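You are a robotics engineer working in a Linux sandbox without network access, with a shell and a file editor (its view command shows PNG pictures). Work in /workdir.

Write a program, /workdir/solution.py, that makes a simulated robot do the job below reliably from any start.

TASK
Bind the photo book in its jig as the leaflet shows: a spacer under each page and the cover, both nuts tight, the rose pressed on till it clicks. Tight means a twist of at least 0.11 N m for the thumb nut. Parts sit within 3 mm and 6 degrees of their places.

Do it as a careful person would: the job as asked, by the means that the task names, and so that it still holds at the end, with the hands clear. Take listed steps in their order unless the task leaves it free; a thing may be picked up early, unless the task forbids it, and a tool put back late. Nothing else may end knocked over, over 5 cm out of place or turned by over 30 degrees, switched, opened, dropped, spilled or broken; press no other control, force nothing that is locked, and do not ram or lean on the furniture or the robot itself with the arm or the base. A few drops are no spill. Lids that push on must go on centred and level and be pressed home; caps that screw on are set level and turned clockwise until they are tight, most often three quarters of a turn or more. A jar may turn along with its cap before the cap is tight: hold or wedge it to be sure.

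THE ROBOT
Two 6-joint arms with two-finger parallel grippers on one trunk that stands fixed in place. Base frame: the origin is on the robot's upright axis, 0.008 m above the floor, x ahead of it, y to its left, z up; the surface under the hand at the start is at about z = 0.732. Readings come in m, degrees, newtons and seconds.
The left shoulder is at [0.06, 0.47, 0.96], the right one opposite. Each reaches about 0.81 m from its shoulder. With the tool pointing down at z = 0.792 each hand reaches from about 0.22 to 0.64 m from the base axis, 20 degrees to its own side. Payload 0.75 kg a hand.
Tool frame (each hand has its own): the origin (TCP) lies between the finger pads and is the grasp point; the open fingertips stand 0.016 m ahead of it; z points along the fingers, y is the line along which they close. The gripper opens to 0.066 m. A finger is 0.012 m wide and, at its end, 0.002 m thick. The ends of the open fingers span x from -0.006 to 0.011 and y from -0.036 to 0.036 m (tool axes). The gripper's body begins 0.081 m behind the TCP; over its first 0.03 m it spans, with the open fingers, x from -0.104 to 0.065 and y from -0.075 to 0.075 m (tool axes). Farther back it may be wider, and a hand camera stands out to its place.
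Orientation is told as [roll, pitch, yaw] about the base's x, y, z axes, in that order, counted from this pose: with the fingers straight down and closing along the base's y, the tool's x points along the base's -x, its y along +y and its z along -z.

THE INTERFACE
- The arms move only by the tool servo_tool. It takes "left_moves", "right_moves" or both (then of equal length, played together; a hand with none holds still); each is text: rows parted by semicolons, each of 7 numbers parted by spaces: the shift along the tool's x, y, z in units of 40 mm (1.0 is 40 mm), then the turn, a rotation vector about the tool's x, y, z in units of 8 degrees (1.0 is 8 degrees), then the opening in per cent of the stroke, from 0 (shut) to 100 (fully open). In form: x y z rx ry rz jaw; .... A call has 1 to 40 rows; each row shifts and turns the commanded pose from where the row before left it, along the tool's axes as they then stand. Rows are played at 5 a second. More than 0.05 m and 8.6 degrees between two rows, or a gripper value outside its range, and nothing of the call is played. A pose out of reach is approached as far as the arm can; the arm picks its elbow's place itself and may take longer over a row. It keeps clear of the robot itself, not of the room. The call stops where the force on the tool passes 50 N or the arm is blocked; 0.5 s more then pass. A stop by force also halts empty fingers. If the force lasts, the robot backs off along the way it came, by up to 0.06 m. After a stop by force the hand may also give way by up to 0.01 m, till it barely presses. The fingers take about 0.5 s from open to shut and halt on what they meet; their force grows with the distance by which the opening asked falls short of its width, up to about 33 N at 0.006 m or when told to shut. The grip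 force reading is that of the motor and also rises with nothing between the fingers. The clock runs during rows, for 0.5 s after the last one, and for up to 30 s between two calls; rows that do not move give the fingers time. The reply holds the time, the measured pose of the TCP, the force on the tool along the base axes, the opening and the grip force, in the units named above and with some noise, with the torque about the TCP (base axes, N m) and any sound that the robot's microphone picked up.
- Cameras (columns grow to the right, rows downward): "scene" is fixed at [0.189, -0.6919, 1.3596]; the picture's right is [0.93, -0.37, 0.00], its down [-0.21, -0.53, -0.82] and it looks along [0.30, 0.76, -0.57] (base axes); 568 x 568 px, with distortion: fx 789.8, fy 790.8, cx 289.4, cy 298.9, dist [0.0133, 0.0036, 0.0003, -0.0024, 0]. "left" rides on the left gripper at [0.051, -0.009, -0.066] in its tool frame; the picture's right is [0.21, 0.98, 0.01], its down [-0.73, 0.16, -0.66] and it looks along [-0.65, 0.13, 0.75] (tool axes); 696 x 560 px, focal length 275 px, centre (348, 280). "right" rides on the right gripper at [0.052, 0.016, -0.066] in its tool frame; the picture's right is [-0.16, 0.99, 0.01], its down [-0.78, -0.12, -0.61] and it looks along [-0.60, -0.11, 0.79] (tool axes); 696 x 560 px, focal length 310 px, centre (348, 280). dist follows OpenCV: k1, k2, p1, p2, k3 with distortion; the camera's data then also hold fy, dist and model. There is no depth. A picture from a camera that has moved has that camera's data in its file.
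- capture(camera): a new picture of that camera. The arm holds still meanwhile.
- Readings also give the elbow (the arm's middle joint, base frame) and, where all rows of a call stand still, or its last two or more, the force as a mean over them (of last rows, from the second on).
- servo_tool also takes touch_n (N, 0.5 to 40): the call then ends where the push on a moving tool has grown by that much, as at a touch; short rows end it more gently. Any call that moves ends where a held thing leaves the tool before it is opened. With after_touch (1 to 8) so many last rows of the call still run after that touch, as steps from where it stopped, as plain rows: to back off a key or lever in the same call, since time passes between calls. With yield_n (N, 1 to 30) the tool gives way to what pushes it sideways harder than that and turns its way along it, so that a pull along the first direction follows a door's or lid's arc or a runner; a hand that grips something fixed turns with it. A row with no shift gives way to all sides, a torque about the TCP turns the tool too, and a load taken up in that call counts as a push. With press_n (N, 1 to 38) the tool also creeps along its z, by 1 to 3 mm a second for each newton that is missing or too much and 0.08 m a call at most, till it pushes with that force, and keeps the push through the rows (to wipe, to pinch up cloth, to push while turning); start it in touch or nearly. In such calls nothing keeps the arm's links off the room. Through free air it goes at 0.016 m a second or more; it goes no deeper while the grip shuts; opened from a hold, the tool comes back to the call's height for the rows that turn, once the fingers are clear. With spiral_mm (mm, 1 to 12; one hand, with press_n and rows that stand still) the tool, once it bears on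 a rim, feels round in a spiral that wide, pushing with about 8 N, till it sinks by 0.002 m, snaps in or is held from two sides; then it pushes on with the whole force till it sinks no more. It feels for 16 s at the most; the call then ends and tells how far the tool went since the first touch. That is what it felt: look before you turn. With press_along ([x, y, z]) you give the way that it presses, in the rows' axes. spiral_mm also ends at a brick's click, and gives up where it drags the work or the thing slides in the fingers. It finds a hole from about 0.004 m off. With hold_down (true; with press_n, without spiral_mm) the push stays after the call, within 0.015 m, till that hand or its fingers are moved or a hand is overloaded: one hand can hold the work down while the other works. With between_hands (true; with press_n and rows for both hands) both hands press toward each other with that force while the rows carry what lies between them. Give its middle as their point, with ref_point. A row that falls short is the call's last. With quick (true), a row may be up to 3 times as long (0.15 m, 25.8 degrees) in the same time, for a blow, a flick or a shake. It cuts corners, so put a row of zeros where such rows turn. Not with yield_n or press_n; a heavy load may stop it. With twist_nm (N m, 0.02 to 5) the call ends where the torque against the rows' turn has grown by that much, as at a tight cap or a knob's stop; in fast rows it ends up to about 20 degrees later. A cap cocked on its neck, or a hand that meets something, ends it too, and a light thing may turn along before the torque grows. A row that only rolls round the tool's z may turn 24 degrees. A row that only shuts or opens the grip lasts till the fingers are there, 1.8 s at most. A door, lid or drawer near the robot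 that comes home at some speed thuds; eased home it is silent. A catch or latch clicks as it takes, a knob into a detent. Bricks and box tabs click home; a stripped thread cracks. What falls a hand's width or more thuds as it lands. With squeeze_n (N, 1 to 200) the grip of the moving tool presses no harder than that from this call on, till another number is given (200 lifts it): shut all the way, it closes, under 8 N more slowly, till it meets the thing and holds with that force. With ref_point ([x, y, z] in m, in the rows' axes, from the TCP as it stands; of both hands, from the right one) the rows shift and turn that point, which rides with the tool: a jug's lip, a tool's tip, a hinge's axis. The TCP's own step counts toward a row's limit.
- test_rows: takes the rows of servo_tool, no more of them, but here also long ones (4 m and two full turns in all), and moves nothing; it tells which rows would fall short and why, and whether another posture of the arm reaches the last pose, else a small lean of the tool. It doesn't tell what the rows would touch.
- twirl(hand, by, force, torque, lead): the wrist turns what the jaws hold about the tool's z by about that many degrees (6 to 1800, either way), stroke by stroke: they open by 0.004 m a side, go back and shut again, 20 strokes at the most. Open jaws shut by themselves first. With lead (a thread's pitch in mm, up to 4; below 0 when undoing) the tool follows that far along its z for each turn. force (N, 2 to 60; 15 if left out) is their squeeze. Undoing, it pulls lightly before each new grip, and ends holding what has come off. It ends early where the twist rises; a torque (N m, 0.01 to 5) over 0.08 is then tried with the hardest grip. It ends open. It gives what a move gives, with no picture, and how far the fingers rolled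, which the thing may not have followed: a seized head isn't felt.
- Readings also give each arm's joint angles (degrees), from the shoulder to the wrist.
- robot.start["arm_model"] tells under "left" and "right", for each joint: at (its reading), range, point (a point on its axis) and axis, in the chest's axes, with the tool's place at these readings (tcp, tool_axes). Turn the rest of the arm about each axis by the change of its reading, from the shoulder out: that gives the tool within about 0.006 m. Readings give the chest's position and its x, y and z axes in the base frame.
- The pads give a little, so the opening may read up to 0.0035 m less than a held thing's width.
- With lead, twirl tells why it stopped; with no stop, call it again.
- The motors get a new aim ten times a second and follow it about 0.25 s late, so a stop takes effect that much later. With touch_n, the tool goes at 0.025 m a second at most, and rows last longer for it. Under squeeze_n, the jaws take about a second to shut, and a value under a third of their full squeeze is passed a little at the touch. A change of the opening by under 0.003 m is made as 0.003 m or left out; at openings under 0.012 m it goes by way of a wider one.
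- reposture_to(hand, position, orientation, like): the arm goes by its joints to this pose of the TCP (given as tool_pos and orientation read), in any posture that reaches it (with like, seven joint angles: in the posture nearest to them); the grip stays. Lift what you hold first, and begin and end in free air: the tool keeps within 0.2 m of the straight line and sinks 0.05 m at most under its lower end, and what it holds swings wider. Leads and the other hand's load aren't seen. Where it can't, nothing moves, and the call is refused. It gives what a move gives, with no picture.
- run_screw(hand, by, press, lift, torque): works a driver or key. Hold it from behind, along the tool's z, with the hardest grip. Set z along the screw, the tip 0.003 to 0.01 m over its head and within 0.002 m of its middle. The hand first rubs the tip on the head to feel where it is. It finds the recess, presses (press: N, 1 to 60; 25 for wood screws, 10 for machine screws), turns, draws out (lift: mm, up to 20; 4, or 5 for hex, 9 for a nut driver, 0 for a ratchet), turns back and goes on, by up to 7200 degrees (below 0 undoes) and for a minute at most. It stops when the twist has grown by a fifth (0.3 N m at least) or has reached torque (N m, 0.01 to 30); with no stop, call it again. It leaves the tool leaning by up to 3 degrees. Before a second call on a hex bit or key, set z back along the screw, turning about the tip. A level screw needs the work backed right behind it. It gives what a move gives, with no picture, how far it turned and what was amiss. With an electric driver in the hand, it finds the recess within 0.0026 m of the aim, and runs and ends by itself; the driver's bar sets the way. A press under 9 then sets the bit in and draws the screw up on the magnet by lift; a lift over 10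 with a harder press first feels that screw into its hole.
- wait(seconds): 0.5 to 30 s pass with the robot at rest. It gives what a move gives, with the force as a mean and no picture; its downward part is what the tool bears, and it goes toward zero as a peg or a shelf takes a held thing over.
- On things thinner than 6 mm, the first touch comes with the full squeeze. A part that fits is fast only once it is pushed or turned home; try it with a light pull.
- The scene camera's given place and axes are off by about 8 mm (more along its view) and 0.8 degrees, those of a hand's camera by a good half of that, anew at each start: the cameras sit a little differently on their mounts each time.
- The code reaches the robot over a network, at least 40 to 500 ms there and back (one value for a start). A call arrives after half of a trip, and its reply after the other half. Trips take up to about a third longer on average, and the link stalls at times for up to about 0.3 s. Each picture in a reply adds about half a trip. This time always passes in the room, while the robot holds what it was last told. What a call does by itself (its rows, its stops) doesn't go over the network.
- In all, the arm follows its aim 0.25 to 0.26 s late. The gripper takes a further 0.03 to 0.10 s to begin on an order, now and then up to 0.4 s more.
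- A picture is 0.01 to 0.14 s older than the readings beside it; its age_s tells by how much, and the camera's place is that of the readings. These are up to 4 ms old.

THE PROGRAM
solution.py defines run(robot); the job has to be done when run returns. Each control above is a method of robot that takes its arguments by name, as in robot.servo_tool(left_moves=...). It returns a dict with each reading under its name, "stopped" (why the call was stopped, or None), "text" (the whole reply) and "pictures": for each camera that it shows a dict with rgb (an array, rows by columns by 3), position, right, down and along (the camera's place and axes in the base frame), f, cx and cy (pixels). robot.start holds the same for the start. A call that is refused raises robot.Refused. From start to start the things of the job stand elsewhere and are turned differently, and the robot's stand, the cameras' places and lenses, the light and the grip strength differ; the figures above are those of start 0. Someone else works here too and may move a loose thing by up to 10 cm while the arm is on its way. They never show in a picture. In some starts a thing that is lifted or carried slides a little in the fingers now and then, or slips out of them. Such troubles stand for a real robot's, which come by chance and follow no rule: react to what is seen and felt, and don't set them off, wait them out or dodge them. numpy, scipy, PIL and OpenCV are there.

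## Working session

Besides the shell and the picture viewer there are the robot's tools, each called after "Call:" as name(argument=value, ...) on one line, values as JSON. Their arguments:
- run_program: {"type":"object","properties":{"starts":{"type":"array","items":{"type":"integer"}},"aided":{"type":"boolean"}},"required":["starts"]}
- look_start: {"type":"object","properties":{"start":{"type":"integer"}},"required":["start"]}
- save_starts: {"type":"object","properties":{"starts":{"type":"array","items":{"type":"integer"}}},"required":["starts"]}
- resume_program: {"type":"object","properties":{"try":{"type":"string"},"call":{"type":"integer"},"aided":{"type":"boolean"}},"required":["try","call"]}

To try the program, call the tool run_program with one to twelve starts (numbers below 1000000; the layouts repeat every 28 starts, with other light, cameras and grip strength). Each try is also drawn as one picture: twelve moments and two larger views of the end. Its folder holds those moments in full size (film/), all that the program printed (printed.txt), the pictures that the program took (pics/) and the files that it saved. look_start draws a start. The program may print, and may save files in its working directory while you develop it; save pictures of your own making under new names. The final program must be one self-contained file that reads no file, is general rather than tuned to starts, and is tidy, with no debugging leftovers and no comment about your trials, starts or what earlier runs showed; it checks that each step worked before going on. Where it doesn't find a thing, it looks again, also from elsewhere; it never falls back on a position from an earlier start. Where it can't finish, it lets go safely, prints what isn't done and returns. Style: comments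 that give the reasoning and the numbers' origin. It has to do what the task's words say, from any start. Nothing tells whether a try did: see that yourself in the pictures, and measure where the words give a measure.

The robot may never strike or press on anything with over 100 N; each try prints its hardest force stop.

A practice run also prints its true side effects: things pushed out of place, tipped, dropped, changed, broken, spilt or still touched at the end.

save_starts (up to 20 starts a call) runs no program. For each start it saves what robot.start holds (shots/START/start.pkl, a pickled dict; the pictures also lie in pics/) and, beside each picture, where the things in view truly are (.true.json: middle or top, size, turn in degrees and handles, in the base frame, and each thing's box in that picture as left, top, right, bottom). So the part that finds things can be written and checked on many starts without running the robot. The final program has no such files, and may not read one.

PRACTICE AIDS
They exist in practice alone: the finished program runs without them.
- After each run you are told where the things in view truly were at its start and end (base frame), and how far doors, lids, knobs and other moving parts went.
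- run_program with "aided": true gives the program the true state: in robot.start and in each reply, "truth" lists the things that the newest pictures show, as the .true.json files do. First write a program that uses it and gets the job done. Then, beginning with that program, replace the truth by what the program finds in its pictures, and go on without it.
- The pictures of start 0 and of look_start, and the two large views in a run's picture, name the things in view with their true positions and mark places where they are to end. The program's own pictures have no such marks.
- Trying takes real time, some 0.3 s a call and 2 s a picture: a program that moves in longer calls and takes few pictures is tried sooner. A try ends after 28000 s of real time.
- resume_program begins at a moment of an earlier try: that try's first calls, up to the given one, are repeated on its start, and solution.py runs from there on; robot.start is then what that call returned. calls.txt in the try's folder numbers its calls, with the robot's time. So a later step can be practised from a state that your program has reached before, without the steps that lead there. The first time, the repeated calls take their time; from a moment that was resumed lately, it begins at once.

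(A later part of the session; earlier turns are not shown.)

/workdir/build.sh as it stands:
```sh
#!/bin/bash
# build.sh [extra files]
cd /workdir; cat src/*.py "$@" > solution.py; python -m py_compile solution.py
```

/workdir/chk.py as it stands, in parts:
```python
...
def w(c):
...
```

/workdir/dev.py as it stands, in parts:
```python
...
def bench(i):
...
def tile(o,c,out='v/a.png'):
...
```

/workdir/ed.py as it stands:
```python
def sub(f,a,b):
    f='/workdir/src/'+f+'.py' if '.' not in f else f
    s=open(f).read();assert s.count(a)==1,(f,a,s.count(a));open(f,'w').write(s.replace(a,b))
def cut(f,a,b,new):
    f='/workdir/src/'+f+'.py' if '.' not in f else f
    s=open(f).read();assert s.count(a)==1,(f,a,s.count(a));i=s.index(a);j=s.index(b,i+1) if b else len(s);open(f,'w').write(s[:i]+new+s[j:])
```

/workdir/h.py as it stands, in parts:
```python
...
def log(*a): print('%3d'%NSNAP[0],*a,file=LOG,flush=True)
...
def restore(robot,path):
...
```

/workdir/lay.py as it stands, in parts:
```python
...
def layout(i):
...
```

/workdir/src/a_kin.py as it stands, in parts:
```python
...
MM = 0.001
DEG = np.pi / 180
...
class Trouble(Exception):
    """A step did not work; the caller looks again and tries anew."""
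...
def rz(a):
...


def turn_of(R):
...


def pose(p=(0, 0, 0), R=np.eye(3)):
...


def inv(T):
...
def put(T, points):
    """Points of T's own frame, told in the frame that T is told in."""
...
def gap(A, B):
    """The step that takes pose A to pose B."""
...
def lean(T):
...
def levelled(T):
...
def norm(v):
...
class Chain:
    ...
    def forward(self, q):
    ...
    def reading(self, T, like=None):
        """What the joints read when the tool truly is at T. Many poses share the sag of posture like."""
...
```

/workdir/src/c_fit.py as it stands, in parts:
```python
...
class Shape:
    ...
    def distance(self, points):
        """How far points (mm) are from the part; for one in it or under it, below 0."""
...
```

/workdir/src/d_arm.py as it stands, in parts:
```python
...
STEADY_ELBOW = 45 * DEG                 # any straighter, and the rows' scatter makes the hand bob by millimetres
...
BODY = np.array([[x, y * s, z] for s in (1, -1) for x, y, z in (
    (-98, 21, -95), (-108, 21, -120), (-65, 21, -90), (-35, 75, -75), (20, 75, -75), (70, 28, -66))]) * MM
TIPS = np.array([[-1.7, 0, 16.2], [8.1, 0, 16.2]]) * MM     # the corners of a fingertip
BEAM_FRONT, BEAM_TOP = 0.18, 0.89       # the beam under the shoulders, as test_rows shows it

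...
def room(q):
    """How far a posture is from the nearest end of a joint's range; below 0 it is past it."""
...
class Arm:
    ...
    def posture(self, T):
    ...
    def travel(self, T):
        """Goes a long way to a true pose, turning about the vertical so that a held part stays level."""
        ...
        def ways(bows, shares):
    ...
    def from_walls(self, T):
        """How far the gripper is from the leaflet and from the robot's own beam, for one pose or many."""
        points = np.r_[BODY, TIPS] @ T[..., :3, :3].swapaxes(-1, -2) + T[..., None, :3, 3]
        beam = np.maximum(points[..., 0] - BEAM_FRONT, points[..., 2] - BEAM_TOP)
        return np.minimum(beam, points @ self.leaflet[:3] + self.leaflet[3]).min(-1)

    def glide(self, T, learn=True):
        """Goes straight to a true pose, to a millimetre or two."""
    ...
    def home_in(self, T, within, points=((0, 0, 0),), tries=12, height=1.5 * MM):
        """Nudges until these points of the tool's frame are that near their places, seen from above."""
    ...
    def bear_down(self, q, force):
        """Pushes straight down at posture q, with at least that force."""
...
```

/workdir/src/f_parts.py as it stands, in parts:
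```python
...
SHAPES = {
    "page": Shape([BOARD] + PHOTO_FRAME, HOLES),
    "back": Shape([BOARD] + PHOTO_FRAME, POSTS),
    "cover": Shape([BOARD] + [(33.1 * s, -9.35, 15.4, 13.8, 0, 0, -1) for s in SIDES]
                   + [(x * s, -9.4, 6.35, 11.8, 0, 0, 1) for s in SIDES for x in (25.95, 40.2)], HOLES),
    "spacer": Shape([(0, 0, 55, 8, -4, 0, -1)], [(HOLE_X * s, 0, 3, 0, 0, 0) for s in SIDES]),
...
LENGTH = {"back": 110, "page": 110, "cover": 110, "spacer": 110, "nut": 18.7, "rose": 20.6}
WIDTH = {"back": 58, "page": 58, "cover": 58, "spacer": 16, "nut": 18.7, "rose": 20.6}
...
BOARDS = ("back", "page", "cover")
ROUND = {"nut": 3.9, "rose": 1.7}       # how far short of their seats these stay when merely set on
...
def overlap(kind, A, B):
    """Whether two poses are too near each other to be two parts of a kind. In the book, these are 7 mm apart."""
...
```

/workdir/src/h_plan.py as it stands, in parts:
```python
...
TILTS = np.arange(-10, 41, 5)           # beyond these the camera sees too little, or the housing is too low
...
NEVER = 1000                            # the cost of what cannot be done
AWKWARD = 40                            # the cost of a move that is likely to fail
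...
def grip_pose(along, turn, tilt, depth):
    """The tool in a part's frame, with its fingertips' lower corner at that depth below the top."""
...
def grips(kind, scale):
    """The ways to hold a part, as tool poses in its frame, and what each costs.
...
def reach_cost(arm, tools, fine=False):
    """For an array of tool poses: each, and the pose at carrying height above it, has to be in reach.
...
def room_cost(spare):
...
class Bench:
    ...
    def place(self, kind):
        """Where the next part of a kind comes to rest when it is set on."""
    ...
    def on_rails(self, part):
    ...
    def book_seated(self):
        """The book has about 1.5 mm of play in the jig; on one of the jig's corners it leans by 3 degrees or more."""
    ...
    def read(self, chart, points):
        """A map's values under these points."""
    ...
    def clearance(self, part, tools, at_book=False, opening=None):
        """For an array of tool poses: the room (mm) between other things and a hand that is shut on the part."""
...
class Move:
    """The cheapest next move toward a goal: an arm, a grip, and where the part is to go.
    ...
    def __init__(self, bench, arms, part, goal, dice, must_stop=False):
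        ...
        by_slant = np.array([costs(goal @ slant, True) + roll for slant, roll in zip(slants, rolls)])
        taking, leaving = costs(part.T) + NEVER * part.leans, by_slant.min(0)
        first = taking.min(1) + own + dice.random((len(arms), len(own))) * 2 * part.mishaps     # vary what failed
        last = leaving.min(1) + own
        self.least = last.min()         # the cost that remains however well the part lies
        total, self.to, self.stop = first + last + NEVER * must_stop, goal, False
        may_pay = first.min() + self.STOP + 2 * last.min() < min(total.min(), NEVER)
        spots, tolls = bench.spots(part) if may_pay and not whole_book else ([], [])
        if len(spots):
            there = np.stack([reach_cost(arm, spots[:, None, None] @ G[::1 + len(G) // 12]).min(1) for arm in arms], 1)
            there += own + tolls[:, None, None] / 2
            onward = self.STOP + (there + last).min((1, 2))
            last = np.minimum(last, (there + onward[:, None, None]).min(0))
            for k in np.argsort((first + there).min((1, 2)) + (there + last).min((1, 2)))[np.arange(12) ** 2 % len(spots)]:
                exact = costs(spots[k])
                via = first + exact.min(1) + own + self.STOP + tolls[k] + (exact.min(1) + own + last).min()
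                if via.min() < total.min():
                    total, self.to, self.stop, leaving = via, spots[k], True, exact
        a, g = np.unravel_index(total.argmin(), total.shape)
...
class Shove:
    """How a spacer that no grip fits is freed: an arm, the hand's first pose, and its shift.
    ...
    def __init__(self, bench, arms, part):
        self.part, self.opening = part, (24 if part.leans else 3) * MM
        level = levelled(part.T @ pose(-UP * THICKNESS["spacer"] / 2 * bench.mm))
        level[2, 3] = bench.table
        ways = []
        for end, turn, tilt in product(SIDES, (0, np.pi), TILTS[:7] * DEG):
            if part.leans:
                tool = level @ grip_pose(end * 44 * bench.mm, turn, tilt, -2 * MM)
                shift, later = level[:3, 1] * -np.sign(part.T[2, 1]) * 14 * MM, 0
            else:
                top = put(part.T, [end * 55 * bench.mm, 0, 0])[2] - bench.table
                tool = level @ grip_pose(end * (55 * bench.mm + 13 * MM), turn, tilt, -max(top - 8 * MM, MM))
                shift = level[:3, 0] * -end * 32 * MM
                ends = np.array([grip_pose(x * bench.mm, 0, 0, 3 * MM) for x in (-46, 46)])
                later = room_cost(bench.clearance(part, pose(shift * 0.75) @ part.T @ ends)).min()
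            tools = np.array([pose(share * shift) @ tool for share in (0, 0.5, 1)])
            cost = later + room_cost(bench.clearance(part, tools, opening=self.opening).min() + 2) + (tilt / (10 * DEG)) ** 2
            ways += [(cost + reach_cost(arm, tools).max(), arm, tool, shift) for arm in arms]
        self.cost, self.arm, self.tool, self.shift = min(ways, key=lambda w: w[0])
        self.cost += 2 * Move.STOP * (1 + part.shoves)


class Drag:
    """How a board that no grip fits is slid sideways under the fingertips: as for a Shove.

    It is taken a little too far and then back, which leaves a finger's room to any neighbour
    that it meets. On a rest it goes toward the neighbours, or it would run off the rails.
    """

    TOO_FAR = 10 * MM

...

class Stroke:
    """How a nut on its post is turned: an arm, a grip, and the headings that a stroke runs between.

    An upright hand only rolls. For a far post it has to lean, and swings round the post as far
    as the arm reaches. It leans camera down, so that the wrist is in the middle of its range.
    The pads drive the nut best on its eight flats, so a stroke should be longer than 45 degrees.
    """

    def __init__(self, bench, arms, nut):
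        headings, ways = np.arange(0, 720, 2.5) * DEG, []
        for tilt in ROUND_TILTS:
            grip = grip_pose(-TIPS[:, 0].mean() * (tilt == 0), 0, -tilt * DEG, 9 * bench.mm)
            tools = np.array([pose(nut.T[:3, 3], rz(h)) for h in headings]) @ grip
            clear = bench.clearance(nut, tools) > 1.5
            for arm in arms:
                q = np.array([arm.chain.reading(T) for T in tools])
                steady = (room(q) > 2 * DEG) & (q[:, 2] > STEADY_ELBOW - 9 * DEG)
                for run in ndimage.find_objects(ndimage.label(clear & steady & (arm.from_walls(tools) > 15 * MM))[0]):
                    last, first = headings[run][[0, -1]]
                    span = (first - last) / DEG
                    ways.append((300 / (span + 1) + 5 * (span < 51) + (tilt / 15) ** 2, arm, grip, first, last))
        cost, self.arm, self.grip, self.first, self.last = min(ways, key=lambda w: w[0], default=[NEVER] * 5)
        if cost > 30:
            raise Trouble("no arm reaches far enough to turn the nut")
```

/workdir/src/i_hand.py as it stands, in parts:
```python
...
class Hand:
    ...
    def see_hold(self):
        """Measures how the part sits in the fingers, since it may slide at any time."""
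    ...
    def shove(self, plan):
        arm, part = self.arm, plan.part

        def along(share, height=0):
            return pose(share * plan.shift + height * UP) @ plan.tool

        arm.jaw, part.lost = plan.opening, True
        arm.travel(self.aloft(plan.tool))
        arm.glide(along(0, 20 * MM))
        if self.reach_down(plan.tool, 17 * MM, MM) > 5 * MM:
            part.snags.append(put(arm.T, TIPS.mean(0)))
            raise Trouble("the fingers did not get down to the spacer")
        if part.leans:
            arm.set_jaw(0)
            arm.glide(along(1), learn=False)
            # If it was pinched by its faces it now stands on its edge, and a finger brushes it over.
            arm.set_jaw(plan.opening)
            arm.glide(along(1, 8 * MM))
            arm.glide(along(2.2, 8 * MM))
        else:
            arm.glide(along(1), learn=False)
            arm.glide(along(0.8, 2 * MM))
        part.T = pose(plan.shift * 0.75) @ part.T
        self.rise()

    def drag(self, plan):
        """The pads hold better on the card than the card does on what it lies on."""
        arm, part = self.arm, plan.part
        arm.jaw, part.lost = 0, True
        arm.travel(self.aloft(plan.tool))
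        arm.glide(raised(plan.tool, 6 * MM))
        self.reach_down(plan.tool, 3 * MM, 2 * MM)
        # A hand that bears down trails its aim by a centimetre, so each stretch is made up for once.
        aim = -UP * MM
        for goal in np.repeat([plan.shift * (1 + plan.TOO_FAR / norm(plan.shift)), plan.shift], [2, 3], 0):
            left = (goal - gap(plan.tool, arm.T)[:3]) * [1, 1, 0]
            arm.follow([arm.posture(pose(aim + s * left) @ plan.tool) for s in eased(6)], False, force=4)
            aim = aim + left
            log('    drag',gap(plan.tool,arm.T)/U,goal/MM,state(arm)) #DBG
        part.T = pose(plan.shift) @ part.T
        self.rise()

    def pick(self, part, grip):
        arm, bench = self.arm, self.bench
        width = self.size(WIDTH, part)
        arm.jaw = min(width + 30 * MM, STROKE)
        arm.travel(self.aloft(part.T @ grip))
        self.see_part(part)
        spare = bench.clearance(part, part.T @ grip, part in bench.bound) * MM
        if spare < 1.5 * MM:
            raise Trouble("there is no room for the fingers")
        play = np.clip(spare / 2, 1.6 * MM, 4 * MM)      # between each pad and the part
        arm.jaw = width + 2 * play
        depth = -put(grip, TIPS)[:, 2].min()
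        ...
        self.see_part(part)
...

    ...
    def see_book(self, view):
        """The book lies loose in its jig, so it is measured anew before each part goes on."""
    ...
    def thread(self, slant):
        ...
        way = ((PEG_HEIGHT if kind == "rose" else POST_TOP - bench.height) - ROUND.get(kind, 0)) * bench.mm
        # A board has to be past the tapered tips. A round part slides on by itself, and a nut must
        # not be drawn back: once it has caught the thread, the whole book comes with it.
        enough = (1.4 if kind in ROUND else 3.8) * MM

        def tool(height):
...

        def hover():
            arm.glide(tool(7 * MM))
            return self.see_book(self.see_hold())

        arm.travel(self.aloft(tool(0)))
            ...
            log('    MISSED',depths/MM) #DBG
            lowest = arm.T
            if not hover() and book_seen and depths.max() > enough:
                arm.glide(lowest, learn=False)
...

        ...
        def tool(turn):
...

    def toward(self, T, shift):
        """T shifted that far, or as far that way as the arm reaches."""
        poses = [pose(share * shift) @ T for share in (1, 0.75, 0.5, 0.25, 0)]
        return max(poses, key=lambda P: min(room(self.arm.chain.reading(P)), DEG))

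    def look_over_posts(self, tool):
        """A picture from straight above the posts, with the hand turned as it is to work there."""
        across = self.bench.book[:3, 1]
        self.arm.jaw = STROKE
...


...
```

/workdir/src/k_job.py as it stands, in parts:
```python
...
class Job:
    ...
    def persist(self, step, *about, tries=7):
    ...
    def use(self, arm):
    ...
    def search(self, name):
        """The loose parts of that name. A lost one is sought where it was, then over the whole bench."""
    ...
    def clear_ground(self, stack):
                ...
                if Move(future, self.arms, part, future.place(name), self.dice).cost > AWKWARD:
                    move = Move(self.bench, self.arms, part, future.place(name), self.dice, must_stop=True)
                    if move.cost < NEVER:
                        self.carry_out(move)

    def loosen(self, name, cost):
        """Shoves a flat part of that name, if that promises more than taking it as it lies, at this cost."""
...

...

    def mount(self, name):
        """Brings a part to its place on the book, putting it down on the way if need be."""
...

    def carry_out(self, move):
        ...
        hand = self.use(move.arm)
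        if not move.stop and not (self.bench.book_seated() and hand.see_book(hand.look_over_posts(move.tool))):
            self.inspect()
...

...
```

Call:
resume_program(try="040_start125", call=79)

```text
start 125: the program ran to its end; ended at 230 s after 38 calls; force stops 0; side effects: none; picture: runs/042_start125/film.png
truly, at the start (base frame, m): spacer strip middle [0.264, 0.041, 0.752], turned -10.0 degrees; book page middle [0.222, 0.186, 0.752], turned -99.0 degrees; spacer strip middle [0.265, -0.011, 0.752], turned 9.0 degrees; book page middle [0.3, 0.174, 0.752], turned 84.0 degrees; spacer strip middle [0.262, -0.057, 0.752], turned -16.0 degrees; book page middle [0.296, -0.274, 0.753], turned 115.0 degrees; spacer strip middle [0.252, -0.093, 0.75], turned 0.0 degrees; book page middle [0.384, -0.248, 0.753], turned 95.0 degrees; spacer strip middle [0.253, -0.144, 0.747], turned -1.0 degrees; book cover middle [0.389, 0.157, 0.753], turned 67.0 degrees; thumb nut middle [0.513, 0.003, 0.745], turned -11.0 degrees; thumb nut middle [0.524, -0.131, 0.745], turned 80.0 degrees; rose button middle [0.348, -0.111, 0.747], turned -11.0 degrees; board rest middle [0.283, -0.027, 0.744], turned 1.0 degrees; book back board middle [0.413, -0.047, 0.762], turned -87.0 degrees; board rest middle [0.342, -0.26, 0.744], turned -80.0 degrees
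truly, at the end (base frame, m): spacer strip middle [0.264, 0.041, 0.752], turned -10.0 degrees; book page middle [0.222, 0.186, 0.752], turned -99.0 degrees; spacer strip middle [0.265, -0.011, 0.752], turned 9.0 degrees; book page middle [0.3, 0.174, 0.752], turned 84.0 degrees; spacer strip middle [0.431, -0.046, 0.744], turned -87.0 degrees; book page middle [0.296, -0.274, 0.753], turned 115.0 degrees; spacer strip middle [0.252, -0.093, 0.75], turned 0.0 degrees; book page middle [0.384, -0.248, 0.753], turned 95.0 degrees; spacer strip middle [0.253, -0.144, 0.747], turned -1.0 degrees; book cover middle [0.389, 0.157, 0.753], turned 67.0 degrees; thumb nut middle [0.524, -0.131, 0.745], turned 80.0 degrees; rose button middle [0.348, -0.111, 0.747], turned -11.0 degrees; board rest middle [0.303, 0.173, 0.744], turned -103.0 degrees; dress form middle [0.291, 0.308, 0.755], turned -72.0 degrees; rose pot middle [0.34, 0.318, 0.754], turned -83.0 degrees; shop counter middle [0.257, 0.377, 0.756], turned -64.0 degrees
truly, parts that move: pink mailer left front ear turns from 90 (shut) to 0 (open) degrees: -0 at the start, -0 to -0 on the way, -0 at the end
```

```bash
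cd /workdir && cat runs/042_start125/log.txt | cut -c1-420
```

```text
  0 every row is in reach
  0 left hand would fall short: row 2 (row 2: the arm would meet the robot's body; short by 0.02 m and 0.0 degrees; no clear posture reaches the last pose from here)
  0 0 25 0.75 x 177.5 walls -32.0 room 29 left hand would fall short: row 2 (row 2: the arm would meet the robot's body; short by 0.003 m and 0.0 degrees; no clear posture reaches the last pose from here)
  0 0 35 0.75 x 173.7 walls -17.2 room 34 left hand would fall short: row 2 (row 2: the arm would meet the robot's body; short by 0.004 m and 0.0 degrees; no clear posture reaches the last pose from here)
  0 0 45 0.75 x 170.0 walls -16.4 room 31 left hand would fall short: row 2 (row 2: the arm would meet the robot's body; short by 0.004 m and 0.0 degrees; no clear posture reaches the last pose from here)
  0 0 55 0.75 x 166.2 walls -18.9 room 25 left hand would fall short: row 2 (row 2: the arm would meet the robot's body; short by 0.004 m and 0.0 degrees; no clear posture reaches the last pose from here)
  0 0 55 0.8 x 176.2 walls -8.9 room 33 left hand would fall short: row 2 (row 2: the arm would meet the robot's body; short by 0.003 m and 0.0 degrees; no clear posture reaches the last pose from here; it does with the tool turned by [0.0,
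  0 0 55 0.85 x 141.2 walls -38.3 room 37 
```

```bash
cd /workdir && cat > e13.py <<'E'
def run(robot):
    job,todo=restore(robot,'/workdir/runs/040_start125/at01.pkl');B=job.bench
    arm=job.arms[1];hand=job.use(arm);arm.jaw=0
    def P(x,z,turn,tilt): return pose([x,.19,z])@grip_pose(0,turn*DEG,tilt*DEG,0)
    def ok(T,jaw=36):
        A=arm.command;out=[]
        for Q in (pose([.08,0,0.01])@T,T):
            Q=arm.chain.forward(arm.chain.reading(Q));m=inv(A)@Q;out.append(' '.join('%.4f'%n for n in [*m[:3,3]/.04,*turn_of(m[:3,:3])/DEG/8,jaw]));A=Q
        return 'every row' in robot.test_rows(left_moves=';'.join(out))['text']
    def bis(f,lo,hi,**k):
        for _ in range(6):
            x=(lo+hi)/2
            if ok(f(x),**k): hi=x
            else: lo=x
        T=f(hi);p=put(T,BODY);i=np.argsort(p[:,0])[:3]
        return '%.1f'%(hi/MM),(p[i][:,[0,2]]/MM).round().tolist()
    arm.travel(P(.25,.8,0,25))
    log('tips z at x .14',*bis(lambda z:P(.14,z,0,30),.79,.87))
    log('tips z at x .11',*bis(lambda z:P(.11,z,0,30),.79,.90))
    for tilt in (0,10,15,20,25,30): log('cam side tilt',tilt,*bis(lambda x:P(x,.75,0,tilt),.15,.27))
    for turn in (90,-90):
        for tilt in (0,20,40): log('rail',turn,tilt,*bis(lambda x:P(x,.75,turn,tilt),.19,.29,jaw=98))
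    log('rail z',*bis(lambda z:P(.22,z,-90,0),.75,.83,jaw=98))
E
./build.sh h.py e13.py
```

```text
(no output)
```

Call:
resume_program(try="040_start125", call=79)

```text
start 125: the program ran to its end; ended at 249 s after 92 calls; force stops 0; side effects: none; picture: runs/043_start125/film.png
truly, at the start (base frame, m): spacer strip middle [0.264, 0.041, 0.752], turned -10.0 degrees; book page middle [0.222, 0.186, 0.752], turned -99.0 degrees; spacer strip middle [0.265, -0.011, 0.752], turned 9.0 degrees; book page middle [0.3, 0.174, 0.752], turned 84.0 degrees; spacer strip middle [0.262, -0.057, 0.752], turned -16.0 degrees; book page middle [0.296, -0.274, 0.753], turned 115.0 degrees; spacer strip middle [0.252, -0.093, 0.75], turned 0.0 degrees; book page middle [0.384, -0.248, 0.753], turned 95.0 degrees; spacer strip middle [0.253, -0.144, 0.747], turned -1.0 degrees; book cover middle [0.389, 0.157, 0.753], turned 67.0 degrees; thumb nut middle [0.513, 0.003, 0.745], turned -11.0 degrees; thumb nut middle [0.524, -0.131, 0.745], turned 80.0 degrees; rose button middle [0.348, -0.111, 0.747], turned -11.0 degrees; board rest middle [0.283, -0.027, 0.744], turned 1.0 degrees; book back board middle [0.413, -0.047, 0.762], turned -87.0 degrees; board rest middle [0.342, -0.26, 0.744], turned -80.0 degrees
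truly, at the end (base frame, m): spacer strip middle [0.264, 0.041, 0.752], turned -10.0 degrees; book page middle [0.222, 0.186, 0.752], turned -99.0 degrees; spacer strip middle [0.265, -0.011, 0.752], turned 9.0 degrees; book page middle [0.3, 0.174, 0.752], turned 84.0 degrees; spacer strip middle [0.431, -0.046, 0.744], turned -87.0 degrees; book page middle [0.296, -0.274, 0.753], turned 115.0 degrees; spacer strip middle [0.252, -0.093, 0.75], turned 0.0 degrees; book page middle [0.384, -0.248, 0.753], turned 95.0 degrees; spacer strip middle [0.253, -0.144, 0.747], turned -1.0 degrees; book cover middle [0.389, 0.157, 0.753], turned 67.0 degrees; thumb nut middle [0.524, -0.131, 0.745], turned 80.0 degrees; rose button middle [0.348, -0.111, 0.747], turned -11.0 degrees; board rest middle [0.303, 0.173, 0.744], turned -103.0 degrees; dress form middle [0.291, 0.308, 0.755], turned -72.0 degrees; rose pot middle [0.34, 0.318, 0.754], turned -83.0 degrees; shop counter middle [0.257, 0.377, 0.756], turned -64.0 degrees
truly, parts that move: pink mailer left front ear turns from 90 (shut) to 0 (open) degrees: -0 at the start, -0 to -0 on the way, -0 at the end
```

```bash
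cd /workdir && cat runs/043_start125/log.txt | cut -c1-220
```

```text
  0 tips z at x .14 831.2 [[120.0, 938.0], [120.0, 938.0], [167.0, 921.0]]
  0 tips z at x .11 831.2 [[90.0, 938.0], [90.0, 938.0], [137.0, 921.0]]
  0 cam side tilt 0 196.9 [[130.0, 832.0], [130.0, 832.0], [180.0, 841.0]]
  0 cam side tilt 10 187.5 [[134.0, 843.0], [134.0, 843.0], [185.0, 844.0]]
  0 cam side tilt 15 181.9 [[136.0, 848.0], [136.0, 848.0], [186.0, 844.0]]
  0 cam side tilt 20 178.1 [[140.0, 852.0], [140.0, 852.0], [190.0, 843.0]]
  0 cam side tilt 25 176.2 [[147.0, 855.0], [147.0, 855.0], [196.0, 842.0]]
  0 cam side tilt 30 176.2 [[156.0, 857.0], [156.0, 857.0], [204.0, 840.0]]
  0 rail 90 0 197.8 [[123.0, 841.0], [123.0, 841.0], [170.0, 832.0]]
  0 rail 90 20 243.1 [[168.0, 824.0], [168.0, 843.0], [215.0, 852.0]]
  0 rail 90 40 241.6 [[167.0, 798.0], [167.0, 834.0], [214.0, 859.0]]
  0 rail -90 0 197.8 [[123.0, 841.0], [123.0, 841.0], [170.0, 832.0]]
  0 rail -90 20 221.2 [[146.0, 843.0], [146.0, 824.0], [193.0, 852.0]]
  0 rail -90 40 250.9 [[176.0, 834.0], [176.0, 798.0], [223.0, 859.0]]
  0 rail z 751.2 [[145.0, 842.0], [145.0, 842.0], [192.0, 833.0]]
```

```bash
cd /workdir && python - <<'E'
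s=open('e13.py').read()
s=s[:s.index("    log('tips z at x .14'")].replace("def P(x,z,turn,tilt): return pose([x,.19,z])","def P(x,z,turn,tilt,y=.19): return pose([x,y,z])")
s+='''    for y in (-.08,0,.08,.26,.30):
        log('tips z',y,*bis(lambda z:P(.15,z,-20,25,y),.79,.92))
    for y in (0,.1,.26,.30,.34):
        log('rail x',y,*bis(lambda x:P(x,.76,-90,0,y),.17,.30))
        log('housing x',y,*bis(lambda x:P(x,.76,-170,0,y),.17,.30))
'''
open('e13.py','w').write(s)
E
./build.sh h.py e13.py
```

```text
(no output)
```

Call:
resume_program(try="040_start125", call=79)

```text
start 125: the program ran to its end; ended at 249 s after 92 calls; force stops 0; side effects: none; picture: runs/044_start125/film.png
truly, at the start (base frame, m): spacer strip middle [0.264, 0.041, 0.752], turned -10.0 degrees; book page middle [0.222, 0.186, 0.752], turned -99.0 degrees; spacer strip middle [0.265, -0.011, 0.752], turned 9.0 degrees; book page middle [0.3, 0.174, 0.752], turned 84.0 degrees; spacer strip middle [0.262, -0.057, 0.752], turned -16.0 degrees; book page middle [0.296, -0.274, 0.753], turned 115.0 degrees; spacer strip middle [0.252, -0.093, 0.75], turned 0.0 degrees; book page middle [0.384, -0.248, 0.753], turned 95.0 degrees; spacer strip middle [0.253, -0.144, 0.747], turned -1.0 degrees; book cover middle [0.389, 0.157, 0.753], turned 67.0 degrees; thumb nut middle [0.513, 0.003, 0.745], turned -11.0 degrees; thumb nut middle [0.524, -0.131, 0.745], turned 80.0 degrees; rose button middle [0.348, -0.111, 0.747], turned -11.0 degrees; board rest middle [0.283, -0.027, 0.744], turned 1.0 degrees; book back board middle [0.413, -0.047, 0.762], turned -87.0 degrees; board rest middle [0.342, -0.26, 0.744], turned -80.0 degrees
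truly, at the end (base frame, m): spacer strip middle [0.264, 0.041, 0.752], turned -10.0 degrees; book page middle [0.222, 0.186, 0.752], turned -99.0 degrees; spacer strip middle [0.265, -0.011, 0.752], turned 9.0 degrees; book page middle [0.3, 0.174, 0.752], turned 84.0 degrees; spacer strip middle [0.431, -0.046, 0.744], turned -87.0 degrees; book page middle [0.296, -0.274, 0.753], turned 115.0 degrees; spacer strip middle [0.252, -0.093, 0.75], turned 0.0 degrees; book page middle [0.384, -0.248, 0.753], turned 95.0 degrees; spacer strip middle [0.253, -0.144, 0.747], turned -1.0 degrees; book cover middle [0.389, 0.157, 0.753], turned 67.0 degrees; thumb nut middle [0.524, -0.131, 0.745], turned 80.0 degrees; rose button middle [0.348, -0.111, 0.747], turned -11.0 degrees; board rest middle [0.303, 0.173, 0.744], turned -103.0 degrees; dress form middle [0.291, 0.308, 0.755], turned -72.0 degrees; rose pot middle [0.34, 0.318, 0.754], turned -83.0 degrees; shop counter middle [0.257, 0.377, 0.756], turned -64.0 degrees
truly, parts that move: pink mailer left front ear turns from 90 (shut) to 0 (open) degrees: -0 at the start, -0 to -0 on the way, -0 at the end
```

```bash
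cd /workdir && cat runs/044_start125/log.txt | cut -c1-220; grep -il "robot's body" runs/0[0-3]*/log.txt runs/0[0-3]*/printed.txt | head
```

```text
  0 tips z -0.08 920.0 [[113.0, 1025.0], [132.0, 1025.0], [143.0, 1012.0]]
  0 tips z 0 828.6 [[113.0, 933.0], [132.0, 933.0], [143.0, 920.0]]
  0 tips z 0.08 830.6 [[113.0, 935.0], [132.0, 935.0], [143.0, 922.0]]
  0 tips z 0.26 834.7 [[113.0, 939.0], [132.0, 939.0], [143.0, 927.0]]
  0 tips z 0.3 834.7 [[113.0, 939.0], [132.0, 939.0], [143.0, 927.0]]
  0 rail x 0 200.5 [[125.0, 851.0], [125.0, 851.0], [172.0, 842.0]]
  0 housing x 0 206.6 [[93.0, 896.0], [101.0, 896.0], [103.0, 871.0]]
  0 rail x 0.1 198.4 [[123.0, 851.0], [123.0, 851.0], [170.0, 842.0]]
  0 housing x 0.1 206.6 [[93.0, 896.0], [101.0, 896.0], [103.0, 871.0]]
  0 rail x 0.26 196.4 [[121.0, 851.0], [121.0, 851.0], [168.0, 842.0]]
  0 housing x 0.26 204.5 [[91.0, 896.0], [99.0, 896.0], [101.0, 871.0]]
  0 rail x 0.3 196.4 [[121.0, 851.0], [121.0, 851.0], [168.0, 842.0]]
  0 housing x 0.3 204.5 [[91.0, 896.0], [99.0, 896.0], [101.0, 871.0]]
  0 rail x 0.34 196.4 [[121.0, 851.0], [121.0, 851.0], [168.0, 842.0]]
  0 housing x 0.34 204.5 [[91.0, 896.0], [99.0, 896.0], [101.0, 871.0]]
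```

```bash
cd /workdir && for r in 040_start137 040_start128; do echo == $r; awk '/ nut (left|right) cost/{n++} n>=1' runs/$r/log.txt | grep -n -B14 -A5 -m1 MISSED | cut -c1-110; done; python - <<'E'
import glob,re
# how nut/rose threadings ended over all recent runs
import collections
for f in sorted(glob.glob('/workdir/runs/03[3-9]*/log.txt')+glob.glob('/workdir/runs/040*/log.txt')):
    cur=None;out=[]
    for l in open(f):
        m=re.match(r'\s*\d+ (\w+) (left|right) cost ([\d.]+) (STOP)?.*tilt (-?\d+)',l)
        if m: cur=m.group(1) if m.group(1)=='nut' and not m.group(4) else None;tilt=m.group(5);z=[]
        if cur and ' in [' in l: z.append(float(l.split('[')[1].split()[2]))
        if cur and 'MISSED' in l: out.append('t%s %s'%(tilt,' '.join('%.1f'%v for v in z)));z=[]
    if out: print(f.split('/')[-2],len(out),' | '.join(out[:3]))
E
```

```text
== 040_start137
170-236     hold [ 0.42  0.03  0.95  0.03 -0.14  0.  ] q0.97 op17.4
171-237       bow [-173.21 -100.      0.  ] 0.0
172-237     hold [ 0.   -0.01 -0.41 -0.06  0.04 -0.  ] q0.91 op17.4
173-238     book [-0.22  0.02 -0.04  0.01  0.01 -0.07] q0.86
174-238     posts [0. 0. 0.] q0.00 0.02
175-238       home 6 [-0.13  0.16  0.42 -0.3   0.18  0.23]
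176-238       in [ 0.18  0.05 -1.08 -0.39  0.22  0.33]
177-238       in [-0.02 -0.15 -1.18 -0.39  0.22  0.33]
178-238       in [-0.63 -0.23 -1.38 -0.52  0.4   0.39]
179-238       in [-0.73 -0.33 -1.28 -0.52  0.4   0.39]
180-238       in [ 0.5   0.51 -0.37 -0.21 -0.07  0.41]
181-238     hold [-0.05  0.01  0.21  0.03  0.01 -0.  ] q0.87 op17.4
182-239     book [-0.2   0.09 -0.    0.01  0.01  0.12] q0.80
183-239     posts [0. 0. 0.] q0.00 0.02
184:239     MISSED [0.17]
185-239     hold [ 0.01  0.01  0.09  0.03  0.01 -0.  ] q0.86 op17.4
186-240     book [-0.83 -1.21  0.08  0.02 -0.    0.3 ] q0.80
187-240     posts [0. 0. 0.] q0.00 0.02
188-240     hold [ 0.   -0.01  0.02  0.06 -0.02  0.  ] q0.90 op17.4
189-241     book [-0.27  0.21  0.05  0.    0.   -0.72] q0.31
== 040_start128
75- 26       home 2 [ 0.96 -0.34 -0.15  0.03 -0.41 -0.01]
76- 26       nohome [-0.04 -0.3   0.72  0.09 -0.45 -0.1 ]
77- 26     shut op 14.4 gf 31.7 F [-3.4, 3.6, 4.2] M [0.24, -0.09, 0.1]
78- 26     hold [ 0.38  0.09  0.1  -0.25 -0.32  0.03] q0.97 op14.4
79- 27       bow [-60.   103.92   0.  ] 0.0
80- 27     hold [-0.01  0.03 -0.08 -0.12 -0.01  0.05] q0.92 op14.4
81- 28     book [ 0.27  0.39  0.01 -0.    0.   -0.05] q0.54
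82- 29       home 7 [-0.46  0.05 -0.79  0.22  0.    0.03]
83- 29       in [-0.26  0.25  1.21  0.22  0.    0.03]
84- 29       in [ 0.17 -0.84  1.28  0.14 -0.1  -0.  ]
85- 29       in [-1.01  0.69  0.74  0.37  0.44 -0.  ]
86- 29       in [-0.29 -0.85  0.39  0.2   0.25 -0.09]
87- 29     hold [ 0.03  0.12 -0.   -0.21  0.01  0.01] q0.91 op14.4
88- 30     book [-0.53 -0.84  0.08 -0.    0.   -0.2 ] q0.56
89: 31     MISSED [-0.34 -0.36]
90- 31     hold [-0.01 -0.04 -0.02  0.07 -0.04  0.01] q0.90 op14.4
91- 32     book [-0.33 -1.04  0.22 -0.01  0.01 -0.22] q0.71
92- 32     posts [0. 0. 0.] q0.00 0.01
93- 32     hold [-0.01  0.01  0.05 -0.02 -0.14 -0.01] q0.91 op14.4
94- 33     book [ 0.7   2.29  0.1  -0.   -0.01  0.58] q0.67
033_start10 1 t20 0.6 0.2 0.2 0.2 0.2
033_start36 1 t25 -0.3 -0.1 -0.4 -0.4 -0.4
033_start40 3 t25 0.4 0.3 0.3 0.3 0.2 | t25 1.9 1.0 0.8 0.5 0.8 | t40 -1.4 -1.1 -0.1 -0.2 -0.2
034_start19 1 t10 0.4 0.3 0.3 0.4 0.3
034_start30 2 t25 0.5 0.0 0.0 0.0 0.0 | t25 -0.4 -0.4 -0.4 -0.5 -0.5
034_start44 1 t40 -0.2 -0.1 -0.2 -0.2 -0.1
036_start51 1 t20 0.7 -0.0 0.3 2.6 0.3 0.8 0.8
036_start52 1 t10 -0.4 -0.9 -0.8 -0.8 -0.2
036_start53 3 t35 0.3 0.2 0.2 0.2 0.2 | t35 1.7 0.9 0.9 1.0 1.0 1.0 | t35 1.6 1.6 1.3 0.6 0.5
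036_start54 1 t40 1.0 -0.1 -0.0 -0.0 0.1 0.1
040_start116 3 t20 0.5 0.3 0.5 0.5 | t20 0.3 0.2 0.2 0.3 0.2 | t20 -0.2 -0.5 -0.6 -0.3 -1.0 -0.2
040_start128 2 t30 -0.4 1.3 3.4 -1.9 -2.1 0.8 | t40 1.7 0.1 -0.1 -0.2 -0.1
040_start134 1 t15 0.9 0.8 0.8 -0.5 -0.5
040_start137 14 t35 -1.1 -1.2 -1.4 -1.3 -0.4 | t35 7.0 7.4 7.1 7.5 | t35 7.0 7.1 7.0 6.8
040_start138 1 t25 1.2 1.2 1.2 1.2
```

```bash
cd /workdir && python - <<'E'
from ed import *
sub('src/d_arm.py','points = np.r_[BODY, TIPS] @ T','points = np.r_[BODY, TIPS[:1]] @ T')
sub('src/d_arm.py',"BEAM_FRONT, BEAM_TOP = 0.18, 0.89       # the beam under the shoulders, as test_rows shows it","BEAM_FRONT, BEAM_TOP = 0.18, 0.89       # the beam under the shoulders (by test_rows), and room for open fingers")
cut('src/h_plan.py','class Drag:','class Stroke:','''class Push:
    """How a board that no grip fits is pushed by an edge to where one does: as for a Shove.

    On a rest it can only go toward where the other boards lay, or it would run off the rails;
    elsewhere only over bare mat. Loose parts that are in its way have to be set aside first.
    """

    BEHIND = 9 * MM                     # from the edge: the leaning fingertips then clear it by 2 to 5 mm

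    def __init__(self, bench, arms, part):
        self.part, self.opening, ways = part, 20 * MM, [[NEVER] * 5]
        (G,), own = grips(part.kind, bench.scale)
        for quarter, far in product(range(4), np.array([12, 22, 34]) * MM):
            facing = part.T @ pose(R=rz(quarter * 90 * DEG))
            along, across = np.roll([LENGTH[part.kind], WIDTH[part.kind]], quarter) / 2 * bench.mm
            way = levelled(facing)[:3, 0]
            if bench.on_rails(part):
                free = quarter % 2 and any(overlap(part.kind, p.T, pose(3 * along * way) @ part.T) for p in bench.rests if p.kind in BOARDS)
            else:
                free = bench.read(bench.spare, put(facing, [[along + far, y, 0] for y in np.linspace(-across, across, 20)])).all()
            if not free:
                continue
            outline = bench.outline(part) + far * way
            in_way = [p for p in bench.loose if (p.T - part.T)[:3, 3] @ way > along
                      and SHAPES[p.kind].distance(put(inv(p.T), outline) / bench.mm).min() < 8]
            there = pose(far * way) @ part.T @ G
            later = np.min([reach_cost(arm, there) for arm in arms], 0) + own
            later += Move.STOP * len(in_way) or room_cost(bench.clearance(part, there))
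            tools = levelled(facing @ pose([-along, 0, 0])) @ [grip_pose(-self.BEHIND, turn, tilt, 2.3 * MM)
                                                               for turn in (0, np.pi) for tilt in TILTS * DEG]
            beside = room_cost(bench.clearance(part, tools, opening=self.opening)) + np.tile(TILTS / 12, 2) ** 2
            for arm in arms:
                cost = reach_cost(arm, np.array([tools, pose(far * way) @ tools])).max(0) + beside
                ways.append((cost.min() + later.min(), arm, tools[cost.argmin()], (far + 4 * MM) * way, in_way))
        self.cost, self.arm, self.tool, self.shift, self.in_way = min(ways, key=lambda w: w[0])
        self.cost += 2 * Move.STOP * (1 + part.shoves)


''')
sub('src/h_plan.py','self.part, self.opening = part, (24 if part.leans else 3) * MM','self.part, self.opening, self.in_way = part, (24 if part.leans else 3) * MM, []')
sub('src/h_plan.py','''        if len(spots):
''','''        if len(spots):
            tolls = tolls + [NEVER * (must_stop and overlap(part.kind, part.T, T)) for T in spots]
''')
cut('src/i_hand.py','    def drag(self, plan):','    def pick(self, part, grip):','')
sub('src/i_hand.py','did not get down to the spacer','did not get down to the part')
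sub('src/i_hand.py','''        else:
            arm.glide(along(1), learn=False)
            arm.glide(along(0.8, 2 * MM))
''','''        else:
            if part.kind in BOARDS:     # its edge is only 3 mm high, so the height is checked at every step
                for share in np.linspace(0, 1, 7)[1:]:
                    arm.home_in(along(share), 3 * MM, TIPS, 3, MM)
            else:
                arm.glide(along(1), learn=False)
            arm.glide(along(0.8, 2 * MM))
''')
sub('src/i_hand.py','''        # A board has to be past the tapered tips. A round part slides on by itself, and a nut must
        # not be drawn back: once it has caught the thread, the whole book comes with it.
        enough = (1.4 if kind in ROUND else 3.8) * MM
''','''        enough = (1.6 if kind in ROUND else 3.8) * MM       # a board has to be past the tapered tips
''')
sub('src/i_hand.py','''            self.see_book(self.see_hold())
            depths =''','''            # A nut that has caught the thread must not be drawn back, or the whole book comes with it.
            # So a push that surely overcomes the joints' friction settles whether it is on.
            for force in (1, 3) * (kind == "nut"):
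                if arm.T[2, 3] > tool(-2.5 * MM)[2, 3]:
                    arm.bear_down(arm.posture(tool(-2 * MM)), force)
                    log('      bear',force,gap(tool(0),arm.T)/U) #DBG
            self.see_book(self.see_hold())
            depths =''')
sub('src/i_hand.py','''            lowest = arm.T
''','''            if depths.max() < -4 * MM:
                raise Trouble("the posts stand higher than they did")
            lowest = arm.T
''')
cut('src/i_hand.py','    def toward(self, T, shift):','    def look_over_posts','''    def toward(self, T, shift):
        """T shifted that far, or as far that way as the arm reaches and stays as exact as it is at T."""
        poses = [pose(share * shift) @ T for share in (1, 0.75, 0.5, 0.25, 0)]
        q = np.array([self.arm.chain.reading(P) for P in poses])
        bent = q[:, 2] - min(q[-1, 2], STEADY_ELBOW) + 3 * DEG
        return poses[np.argmax(np.minimum(np.minimum(room(q), bent), DEG))]

''')
cut('src/k_job.py','    def loosen(self, name, cost):','    def mount(self, name):','''    def set_aside(self, part, goal):
        """Puts a part down elsewhere, where it lies well for its goal. Tells whether there is such a spot."""
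        move = Move(self.bench, self.arms, part, goal, self.dice, must_stop=True)
        if move.cost < NEVER:
            self.carry_out(move)
        return move.cost < NEVER

    def loosen(self, name, cost):
        """Shoves a flat part of that name, if that promises more than taking it as it lies, at this cost."""
        def best(parts):
            plans = [(Shove if name == "spacer" else Push)(self.bench, self.arms, p) for p in parts]
            return min((plan for plan in plans if plan.cost < min(cost, NEVER)), key=lambda plan: plan.cost, default=None)

        if name in ROUND or cost < AWKWARD or not best(self.search(name)):
            return False
        for part in self.search(name):
            part.lost = True            # they may have shifted as their neighbours were taken
        plan = best(self.search(name))
        if plan and not any(self.set_aside(other, self.bench.place(other.kind)) for other in plan.in_way):
            log('shove',name,plan.arm.side,'cost %.1f'%plan.cost,plan.part.leans,plan.part.T[:3,3]/MM,plan.shift/MM,'tilt %.0f'%(180-lean(plan.tool)/DEG)) #DBG
            plan.part.shoves += 1
            self.use(plan.arm).shove(plan)
        return True

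''')
sub('src/k_job.py','''                    move = Move(self.bench, self.arms, part, future.place(name), self.dice, must_stop=True)
                    if move.cost < NEVER:
                        self.carry_out(move)
''','''                    self.set_aside(part, future.place(name))
''')
sub('src/k_job.py','''        if not move.stop and not (self.bench.book_seated() and hand.see_book(hand.look_over_posts(move.tool))):''','''        in_doubt = move.part.mishaps or not self.bench.book_seated()
        if not move.stop and (in_doubt or not hand.see_book(hand.look_over_posts(move.tool))):''')
E
./build.sh h.py; python chk.py; cat lay.py; cat mc.py | head -70
```

```text
undefined set()
unused {'truth', 'extra', 'restore', 'run'} {'angle'}
attrs? {'Refused', 'CDLL', 'servo_tool', 'start', 'path', 'malloc_trim', 'capture', 'exists', 'pt', 'compute', 'queryIdx', 'knnMatch', 'toarray', 'csr_matrix', '__dict__', 'flock', 'equations', 'register', 'LOCK_EX', 'trainIdx', 'detect'}
from t3 import *
LAY={}
for f in sorted(glob.glob('/workdir/runs/03[2-46-9]_start*/at00.pkl')+glob.glob('/workdir/runs/04*_start*/at00.pkl')):
    r=f.split('/')[-2];LAY[int(r.split('start')[1])%28]=r
def layout(i):
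    B,A=runstate(LAY[i],0)
    for p in B.loose+B.bound: p.seat=np.eye(4);p.mishaps=p.shoves=0;p.snags=[]
    B.seat=B.book;B.rests=[Part(p.name, levelled(p.T)) for p in B.loose if p.kind not in ROUND and B.on_rails(p)]
    return B,A
if __name__=='__main__':
  for i in sorted(LAY):
    B,A=layout(i);L=A[0].leaflet
    far=[max(min(norm((p.T[:3,3]-a.chain.shoulder)[:2]) for a in A) for p in B.loose if p.kind in K)/MM for K in (ROUND,BOARDS)]
    print(i,LAY[i][:3],(B.book[:3,3]/MM).round(),'%.0f'%(heading(B.book)/DEG),'wall yaw %.0f x %.0f'%(np.arctan2(-L[1],-L[0])/DEG,(L[2]*B.table+L[3])/-L[0]/MM),'post %.0f'%(max(min(norm((B.at(s*36,20,0)[:3,3]-a.chain.shoulder)[:2]) for a in A) for s in SIDES)/MM),'far',np.round(far),len(B.loose))
from lay import *
import re
def shifted(i,seed):
    d=np.random.default_rng(seed);B,A=layout(i)
    for _ in range(100):
        goal=pose([d.normal(.49,.045),d.normal(-.02,.06),B.book[2,3]+d.uniform(-.004,.004)],rz(d.uniform(-97,-83)*DEG))
        S=goal@inv(B.book)
        if max(min(norm((put(S,p.T[:3,3])-a.chain.shoulder)[:2]) for a in A) for p in B.loose+B.bound)<.71 and .4<goal[0,3]<.59: break
    else: S=np.eye(4)
    for a in A:
        a.chain.reading=(lambda f:lambda T,*k:f(S@T,*k))(a.chain.reading)
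        a.leaflet=a.leaflet@inv(S);a.from_walls=(lambda f:lambda T:f(S@T))(a.from_walls)
    P=[p for p in B.loose if p.kind in BOARDS];Ts=[p.T for p in P]
    for p,k in zip(P,d.permutation(len(P))): p.T=Ts[k]@pose(R=rz(np.pi*(d.random()<.3)))
    return B,A,(S@B.book)[:2,3]/MM
if __name__=='__main__':
  ks=sorted(LAY)
  for seed in range(int(sys.argv[1]),int(sys.argv[2])):
    i=ks[seed%len(ks)];B,A,at=shifted(i,seed);o=plan(B,A)
    worst=max(int(x) for x in re.findall(r'(?<![eg])[LR](\d+)',o.replace(' gL',' GL').replace(' gR',' GR')))
    print('BAD' if worst>=1000 or 'NOSTROKE' in o else 'HARD' if worst>60 or 'drag' in o else 'ok',seed,i,at.round(),o,flush=True)
```

```bash
cd /workdir && cat t3.py
```

```text
from dev import *
def plan(B,A,show=print):
    o='';names=['spacer','pink','spacer','blue','spacer','yellow','spacer','green','spacer','cover','nut','nut','rose'];dice=np.random.default_rng(0)
    F=B.with_stack(names[:11])
    for p in F.loose:
        c=Move(F,A,p,F.place(p.kind),dice).cost
        if c>40: m=Move(B,A,p,F.place(p.kind),dice,True);o+=' early(%.0f)%s%.0f'%(c,p.name[0],m.cost);p.T=m.to
    for name in names:
        k=kind_of(name);goal=B.place(k);o+=' '+name[0]
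        for n in range(5):
            ms=[Move(B,A,p,goal,dice) for p in B.loose if p.name==name]
            if not ms: o+='?';break
            m=min(ms,key=lambda m:m.cost)
            if k=='spacer' and m.cost-m.least>40:
                s=min([Shove(B,A,p) for p in B.loose if p.name==name],key=lambda m:m.cost);o+='(%.0f)shove%s%.0f t%.0f '%(m.cost,s.arm.side[0].upper(),s.cost,180-lean(s.tool)/DEG)
                s.part.T=pose(s.shift*.75)@s.part.T
                if s.part.leans: s.part.T=levelled(pose(s.shift*.5)@s.part.T);s.part.T[2,3]=B.table+.004
                continue
            if k in BOARDS and m.cost-m.least>40:
                s=Drag(B,A,m.part)
                if s.cost<min(m.cost-m.least,NEVER):
                    o+='(%.0f)drag%s%.0f t%.0f %s'%(m.cost,s.arm.side[0].upper(),s.cost,180-lean(s.tool)/DEG,s.shift/MM);s.part.T=pose(s.shift)@s.part.T;s.part.shoves+=1
                    for p in B.loose:
                        while p is not s.part and p.kind in BOARDS and SHAPES[p.kind].distance(put(inv(p.T),B.outline(s.part))/B.mm).min()<10: p.T=pose(s.shift/10)@p.T
                    continue
            o+='%s%.0f'%(m.arm.side[0].upper(),m.cost)
            if m.stop and m.cost<NEVER: m.part.T=m.to@m.twin;o+='>'
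            else: B.loose.remove(m.part);break
        B.bound.append(Part(name,goal))
        if name=='nut':
            try: s=Stroke(B,A,B.bound[-1]);o+='/%.0f'%((s.first-s.last)/DEG)
            except Trouble: o+='/NOSTROKE'
    return o
if __name__=='__main__':
  for i in map(int,sys.argv[2:]):
    t=time.time()
    if sys.argv[1]=='new':
        ch,V,X=cal(i);B=Bench(V,X)
        pickle.dump(dict(B.__dict__,loose=[(p.name,p.T) for p in B.loose],bound=[(p.name,p.T) for p in B.bound],errors=[c.errors for c in ch]),open(f'cal/bench{i}.pkl','wb'))
    else: ch,V=loadviews(f'cal/{i}.pkl');B=bench(i)
    print(f'{i:2d} {len(B.loose)} %.0fs'%(time.time()-t),plan(B,fakearms(ch)),flush=True)
```

```bash
cd /workdir && python - <<'E'
from ed import *
cut('t3.py',"                s=Drag(B,A,m.part)","            o+='%s%.0f'%(m.arm","""                s=Push(B,A,m.part)
                if s.cost<min(m.cost-m.least,NEVER):
                    ms=[x for x in (Move(B,A,p,B.place(p.kind),dice,True) for p in s.in_way) if x.cost<NEVER]
                    if ms: x=ms[0];x.part.T=x.to@x.twin;o+='(aside %s %.0f z%.0f)'%(x.part.name,x.cost,(x.to[2,3]-B.table)/MM);continue
                    o+='(%.0f)drag%s%.0f t%.0f %s%s'%(m.cost,s.arm.side[0].upper(),s.cost,180-lean(s.tool)/DEG,(s.shift[:2]/MM).round(),'BLOCKED'*len(s.in_way));s.part.T=pose(s.shift*(1-.004/norm(s.shift)))@s.part.T;s.part.shoves+=1
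                    continue
                o+='(nopush %.0f)'%s.cost
""")
E
cat > t31.py <<'E'
from lay import *
for i in map(int,sys.argv[1:]):
    B,A=layout(i);t=time.time();print(i,plan(B,A),'%.0fs'%(time.time()-t),flush=True)
E
(python t31.py 13 20 > o1 2>&1 & python t31.py 10 21 > o2 2>&1; wait; cat o1 o2)
```

```text
13  sR0 p(aside blue 12 z3)(1000)dragL94 t40 [38. -6.]L16 sR0 bL0 sR0 yR0 sR0 gR0 s(2000)shoveR27 t0 R0 cL0 nR0/338 nL4/152 rR0 8s
20  sR0 pL0 sR0 bL0 sR0 yR0 sR0 gL0 sL0 c(44)dragR35 t40 [38. -4.]R1 nR0/337 nL4/107 rR0 7s
10  sR0 p(128)dragL33 t30 [-25.   8.]R24>R0 sR0 bR0 sR0 yR0 s(1000)shoveR24 t0 R3 gR3 sR0 cL13>R1 nR1/338 nR10/107 rR0 11s
21  sR0 pR0 sR0 bL0 sR0 yL0 sR0 g(44)dragR33 t35 [38. -1.]R0 sL0 cL0 nR0/338 nR0/338 rR0 8s
```

```bash
cd /workdir && cat > mkres.sh <<'E'
# usage: mkres.sh RUN NN COUNT
cat > e14.py <<F
def run(robot):
    job,todo=restore(robot,'/workdir/runs/$1/at$2.pkl')
    for name in todo[:$3]:
        part = job.persist(job.mount, name)
        if part.kind in ROUND:
            job.persist(job.tighten if part.kind == "nut" else job.press, part, tries=4)
F
./build.sh h.py e14.py
E
chmod +x mkres.sh; ./mkres.sh 040_start125 01 3
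```

```text
(no output)
```

Call:
resume_program(try="040_start125", call=79)

```text
start 125: the program ran to its end; ended at 580 s after 200 calls; force stops 0; side effects: none; picture: runs/045_start125/film.png
truly, at the start (base frame, m): spacer strip middle [0.264, 0.041, 0.752], turned -10.0 degrees; book page middle [0.222, 0.186, 0.752], turned -99.0 degrees; spacer strip middle [0.265, -0.011, 0.752], turned 9.0 degrees; book page middle [0.3, 0.174, 0.752], turned 84.0 degrees; spacer strip middle [0.262, -0.057, 0.752], turned -16.0 degrees; book page middle [0.296, -0.274, 0.753], turned 115.0 degrees; spacer strip middle [0.252, -0.093, 0.75], turned 0.0 degrees; book page middle [0.384, -0.248, 0.753], turned 95.0 degrees; spacer strip middle [0.253, -0.144, 0.747], turned -1.0 degrees; book cover middle [0.389, 0.157, 0.753], turned 67.0 degrees; thumb nut middle [0.513, 0.003, 0.745], turned -11.0 degrees; thumb nut middle [0.524, -0.131, 0.745], turned 80.0 degrees; rose button middle [0.348, -0.111, 0.747], turned -11.0 degrees; board rest middle [0.283, -0.027, 0.744], turned 1.0 degrees; book back board middle [0.413, -0.047, 0.762], turned -87.0 degrees; board rest middle [0.342, -0.26, 0.744], turned -80.0 degrees
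truly, at the end (base frame, m): spacer strip middle [0.264, 0.041, 0.752], turned -10.0 degrees; book page middle [0.414, -0.048, 0.749], turned -87.0 degrees; spacer strip middle [0.265, -0.011, 0.752], turned 9.0 degrees; book page middle [0.414, -0.048, 0.756], turned -86.0 degrees; book page middle [0.296, -0.274, 0.753], turned 115.0 degrees; book page middle [0.384, -0.248, 0.753], turned 95.0 degrees; spacer strip middle [0.253, -0.144, 0.747], turned -1.0 degrees; book cover middle [0.408, 0.156, 0.753], turned 68.0 degrees; thumb nut middle [0.524, -0.131, 0.745], turned 80.0 degrees; rose button middle [0.348, -0.111, 0.747], turned -11.0 degrees; book back board middle [0.413, -0.047, 0.762], turned -87.0 degrees; board rest middle [0.283, -0.027, 0.744], turned 1.0 degrees; board rest middle [0.322, 0.17, 0.744], turned -102.0 degrees; board rest middle [0.342, -0.26, 0.744], turned -80.0 degrees; pink mailer left front ear middle [0.262, -0.415, 0.74], turned to -0.0 degrees (shut 90.0, open 0.0); pink mailer left outer wall middle [0.341, -0.417, 0.74], turned to -0.0 degrees (shut 90.0, open 0.0)
truly, parts that move: pink mailer left front ear turns from 90 (shut) to 0 (open) degrees: -0 at the start, -0 to -0 on the way, -0 at the end; pink mailer left outer wall turns from 90 (shut) to 0 (open) degrees: -0 at the start, -0 to -0 on the way, -0 at the end
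```

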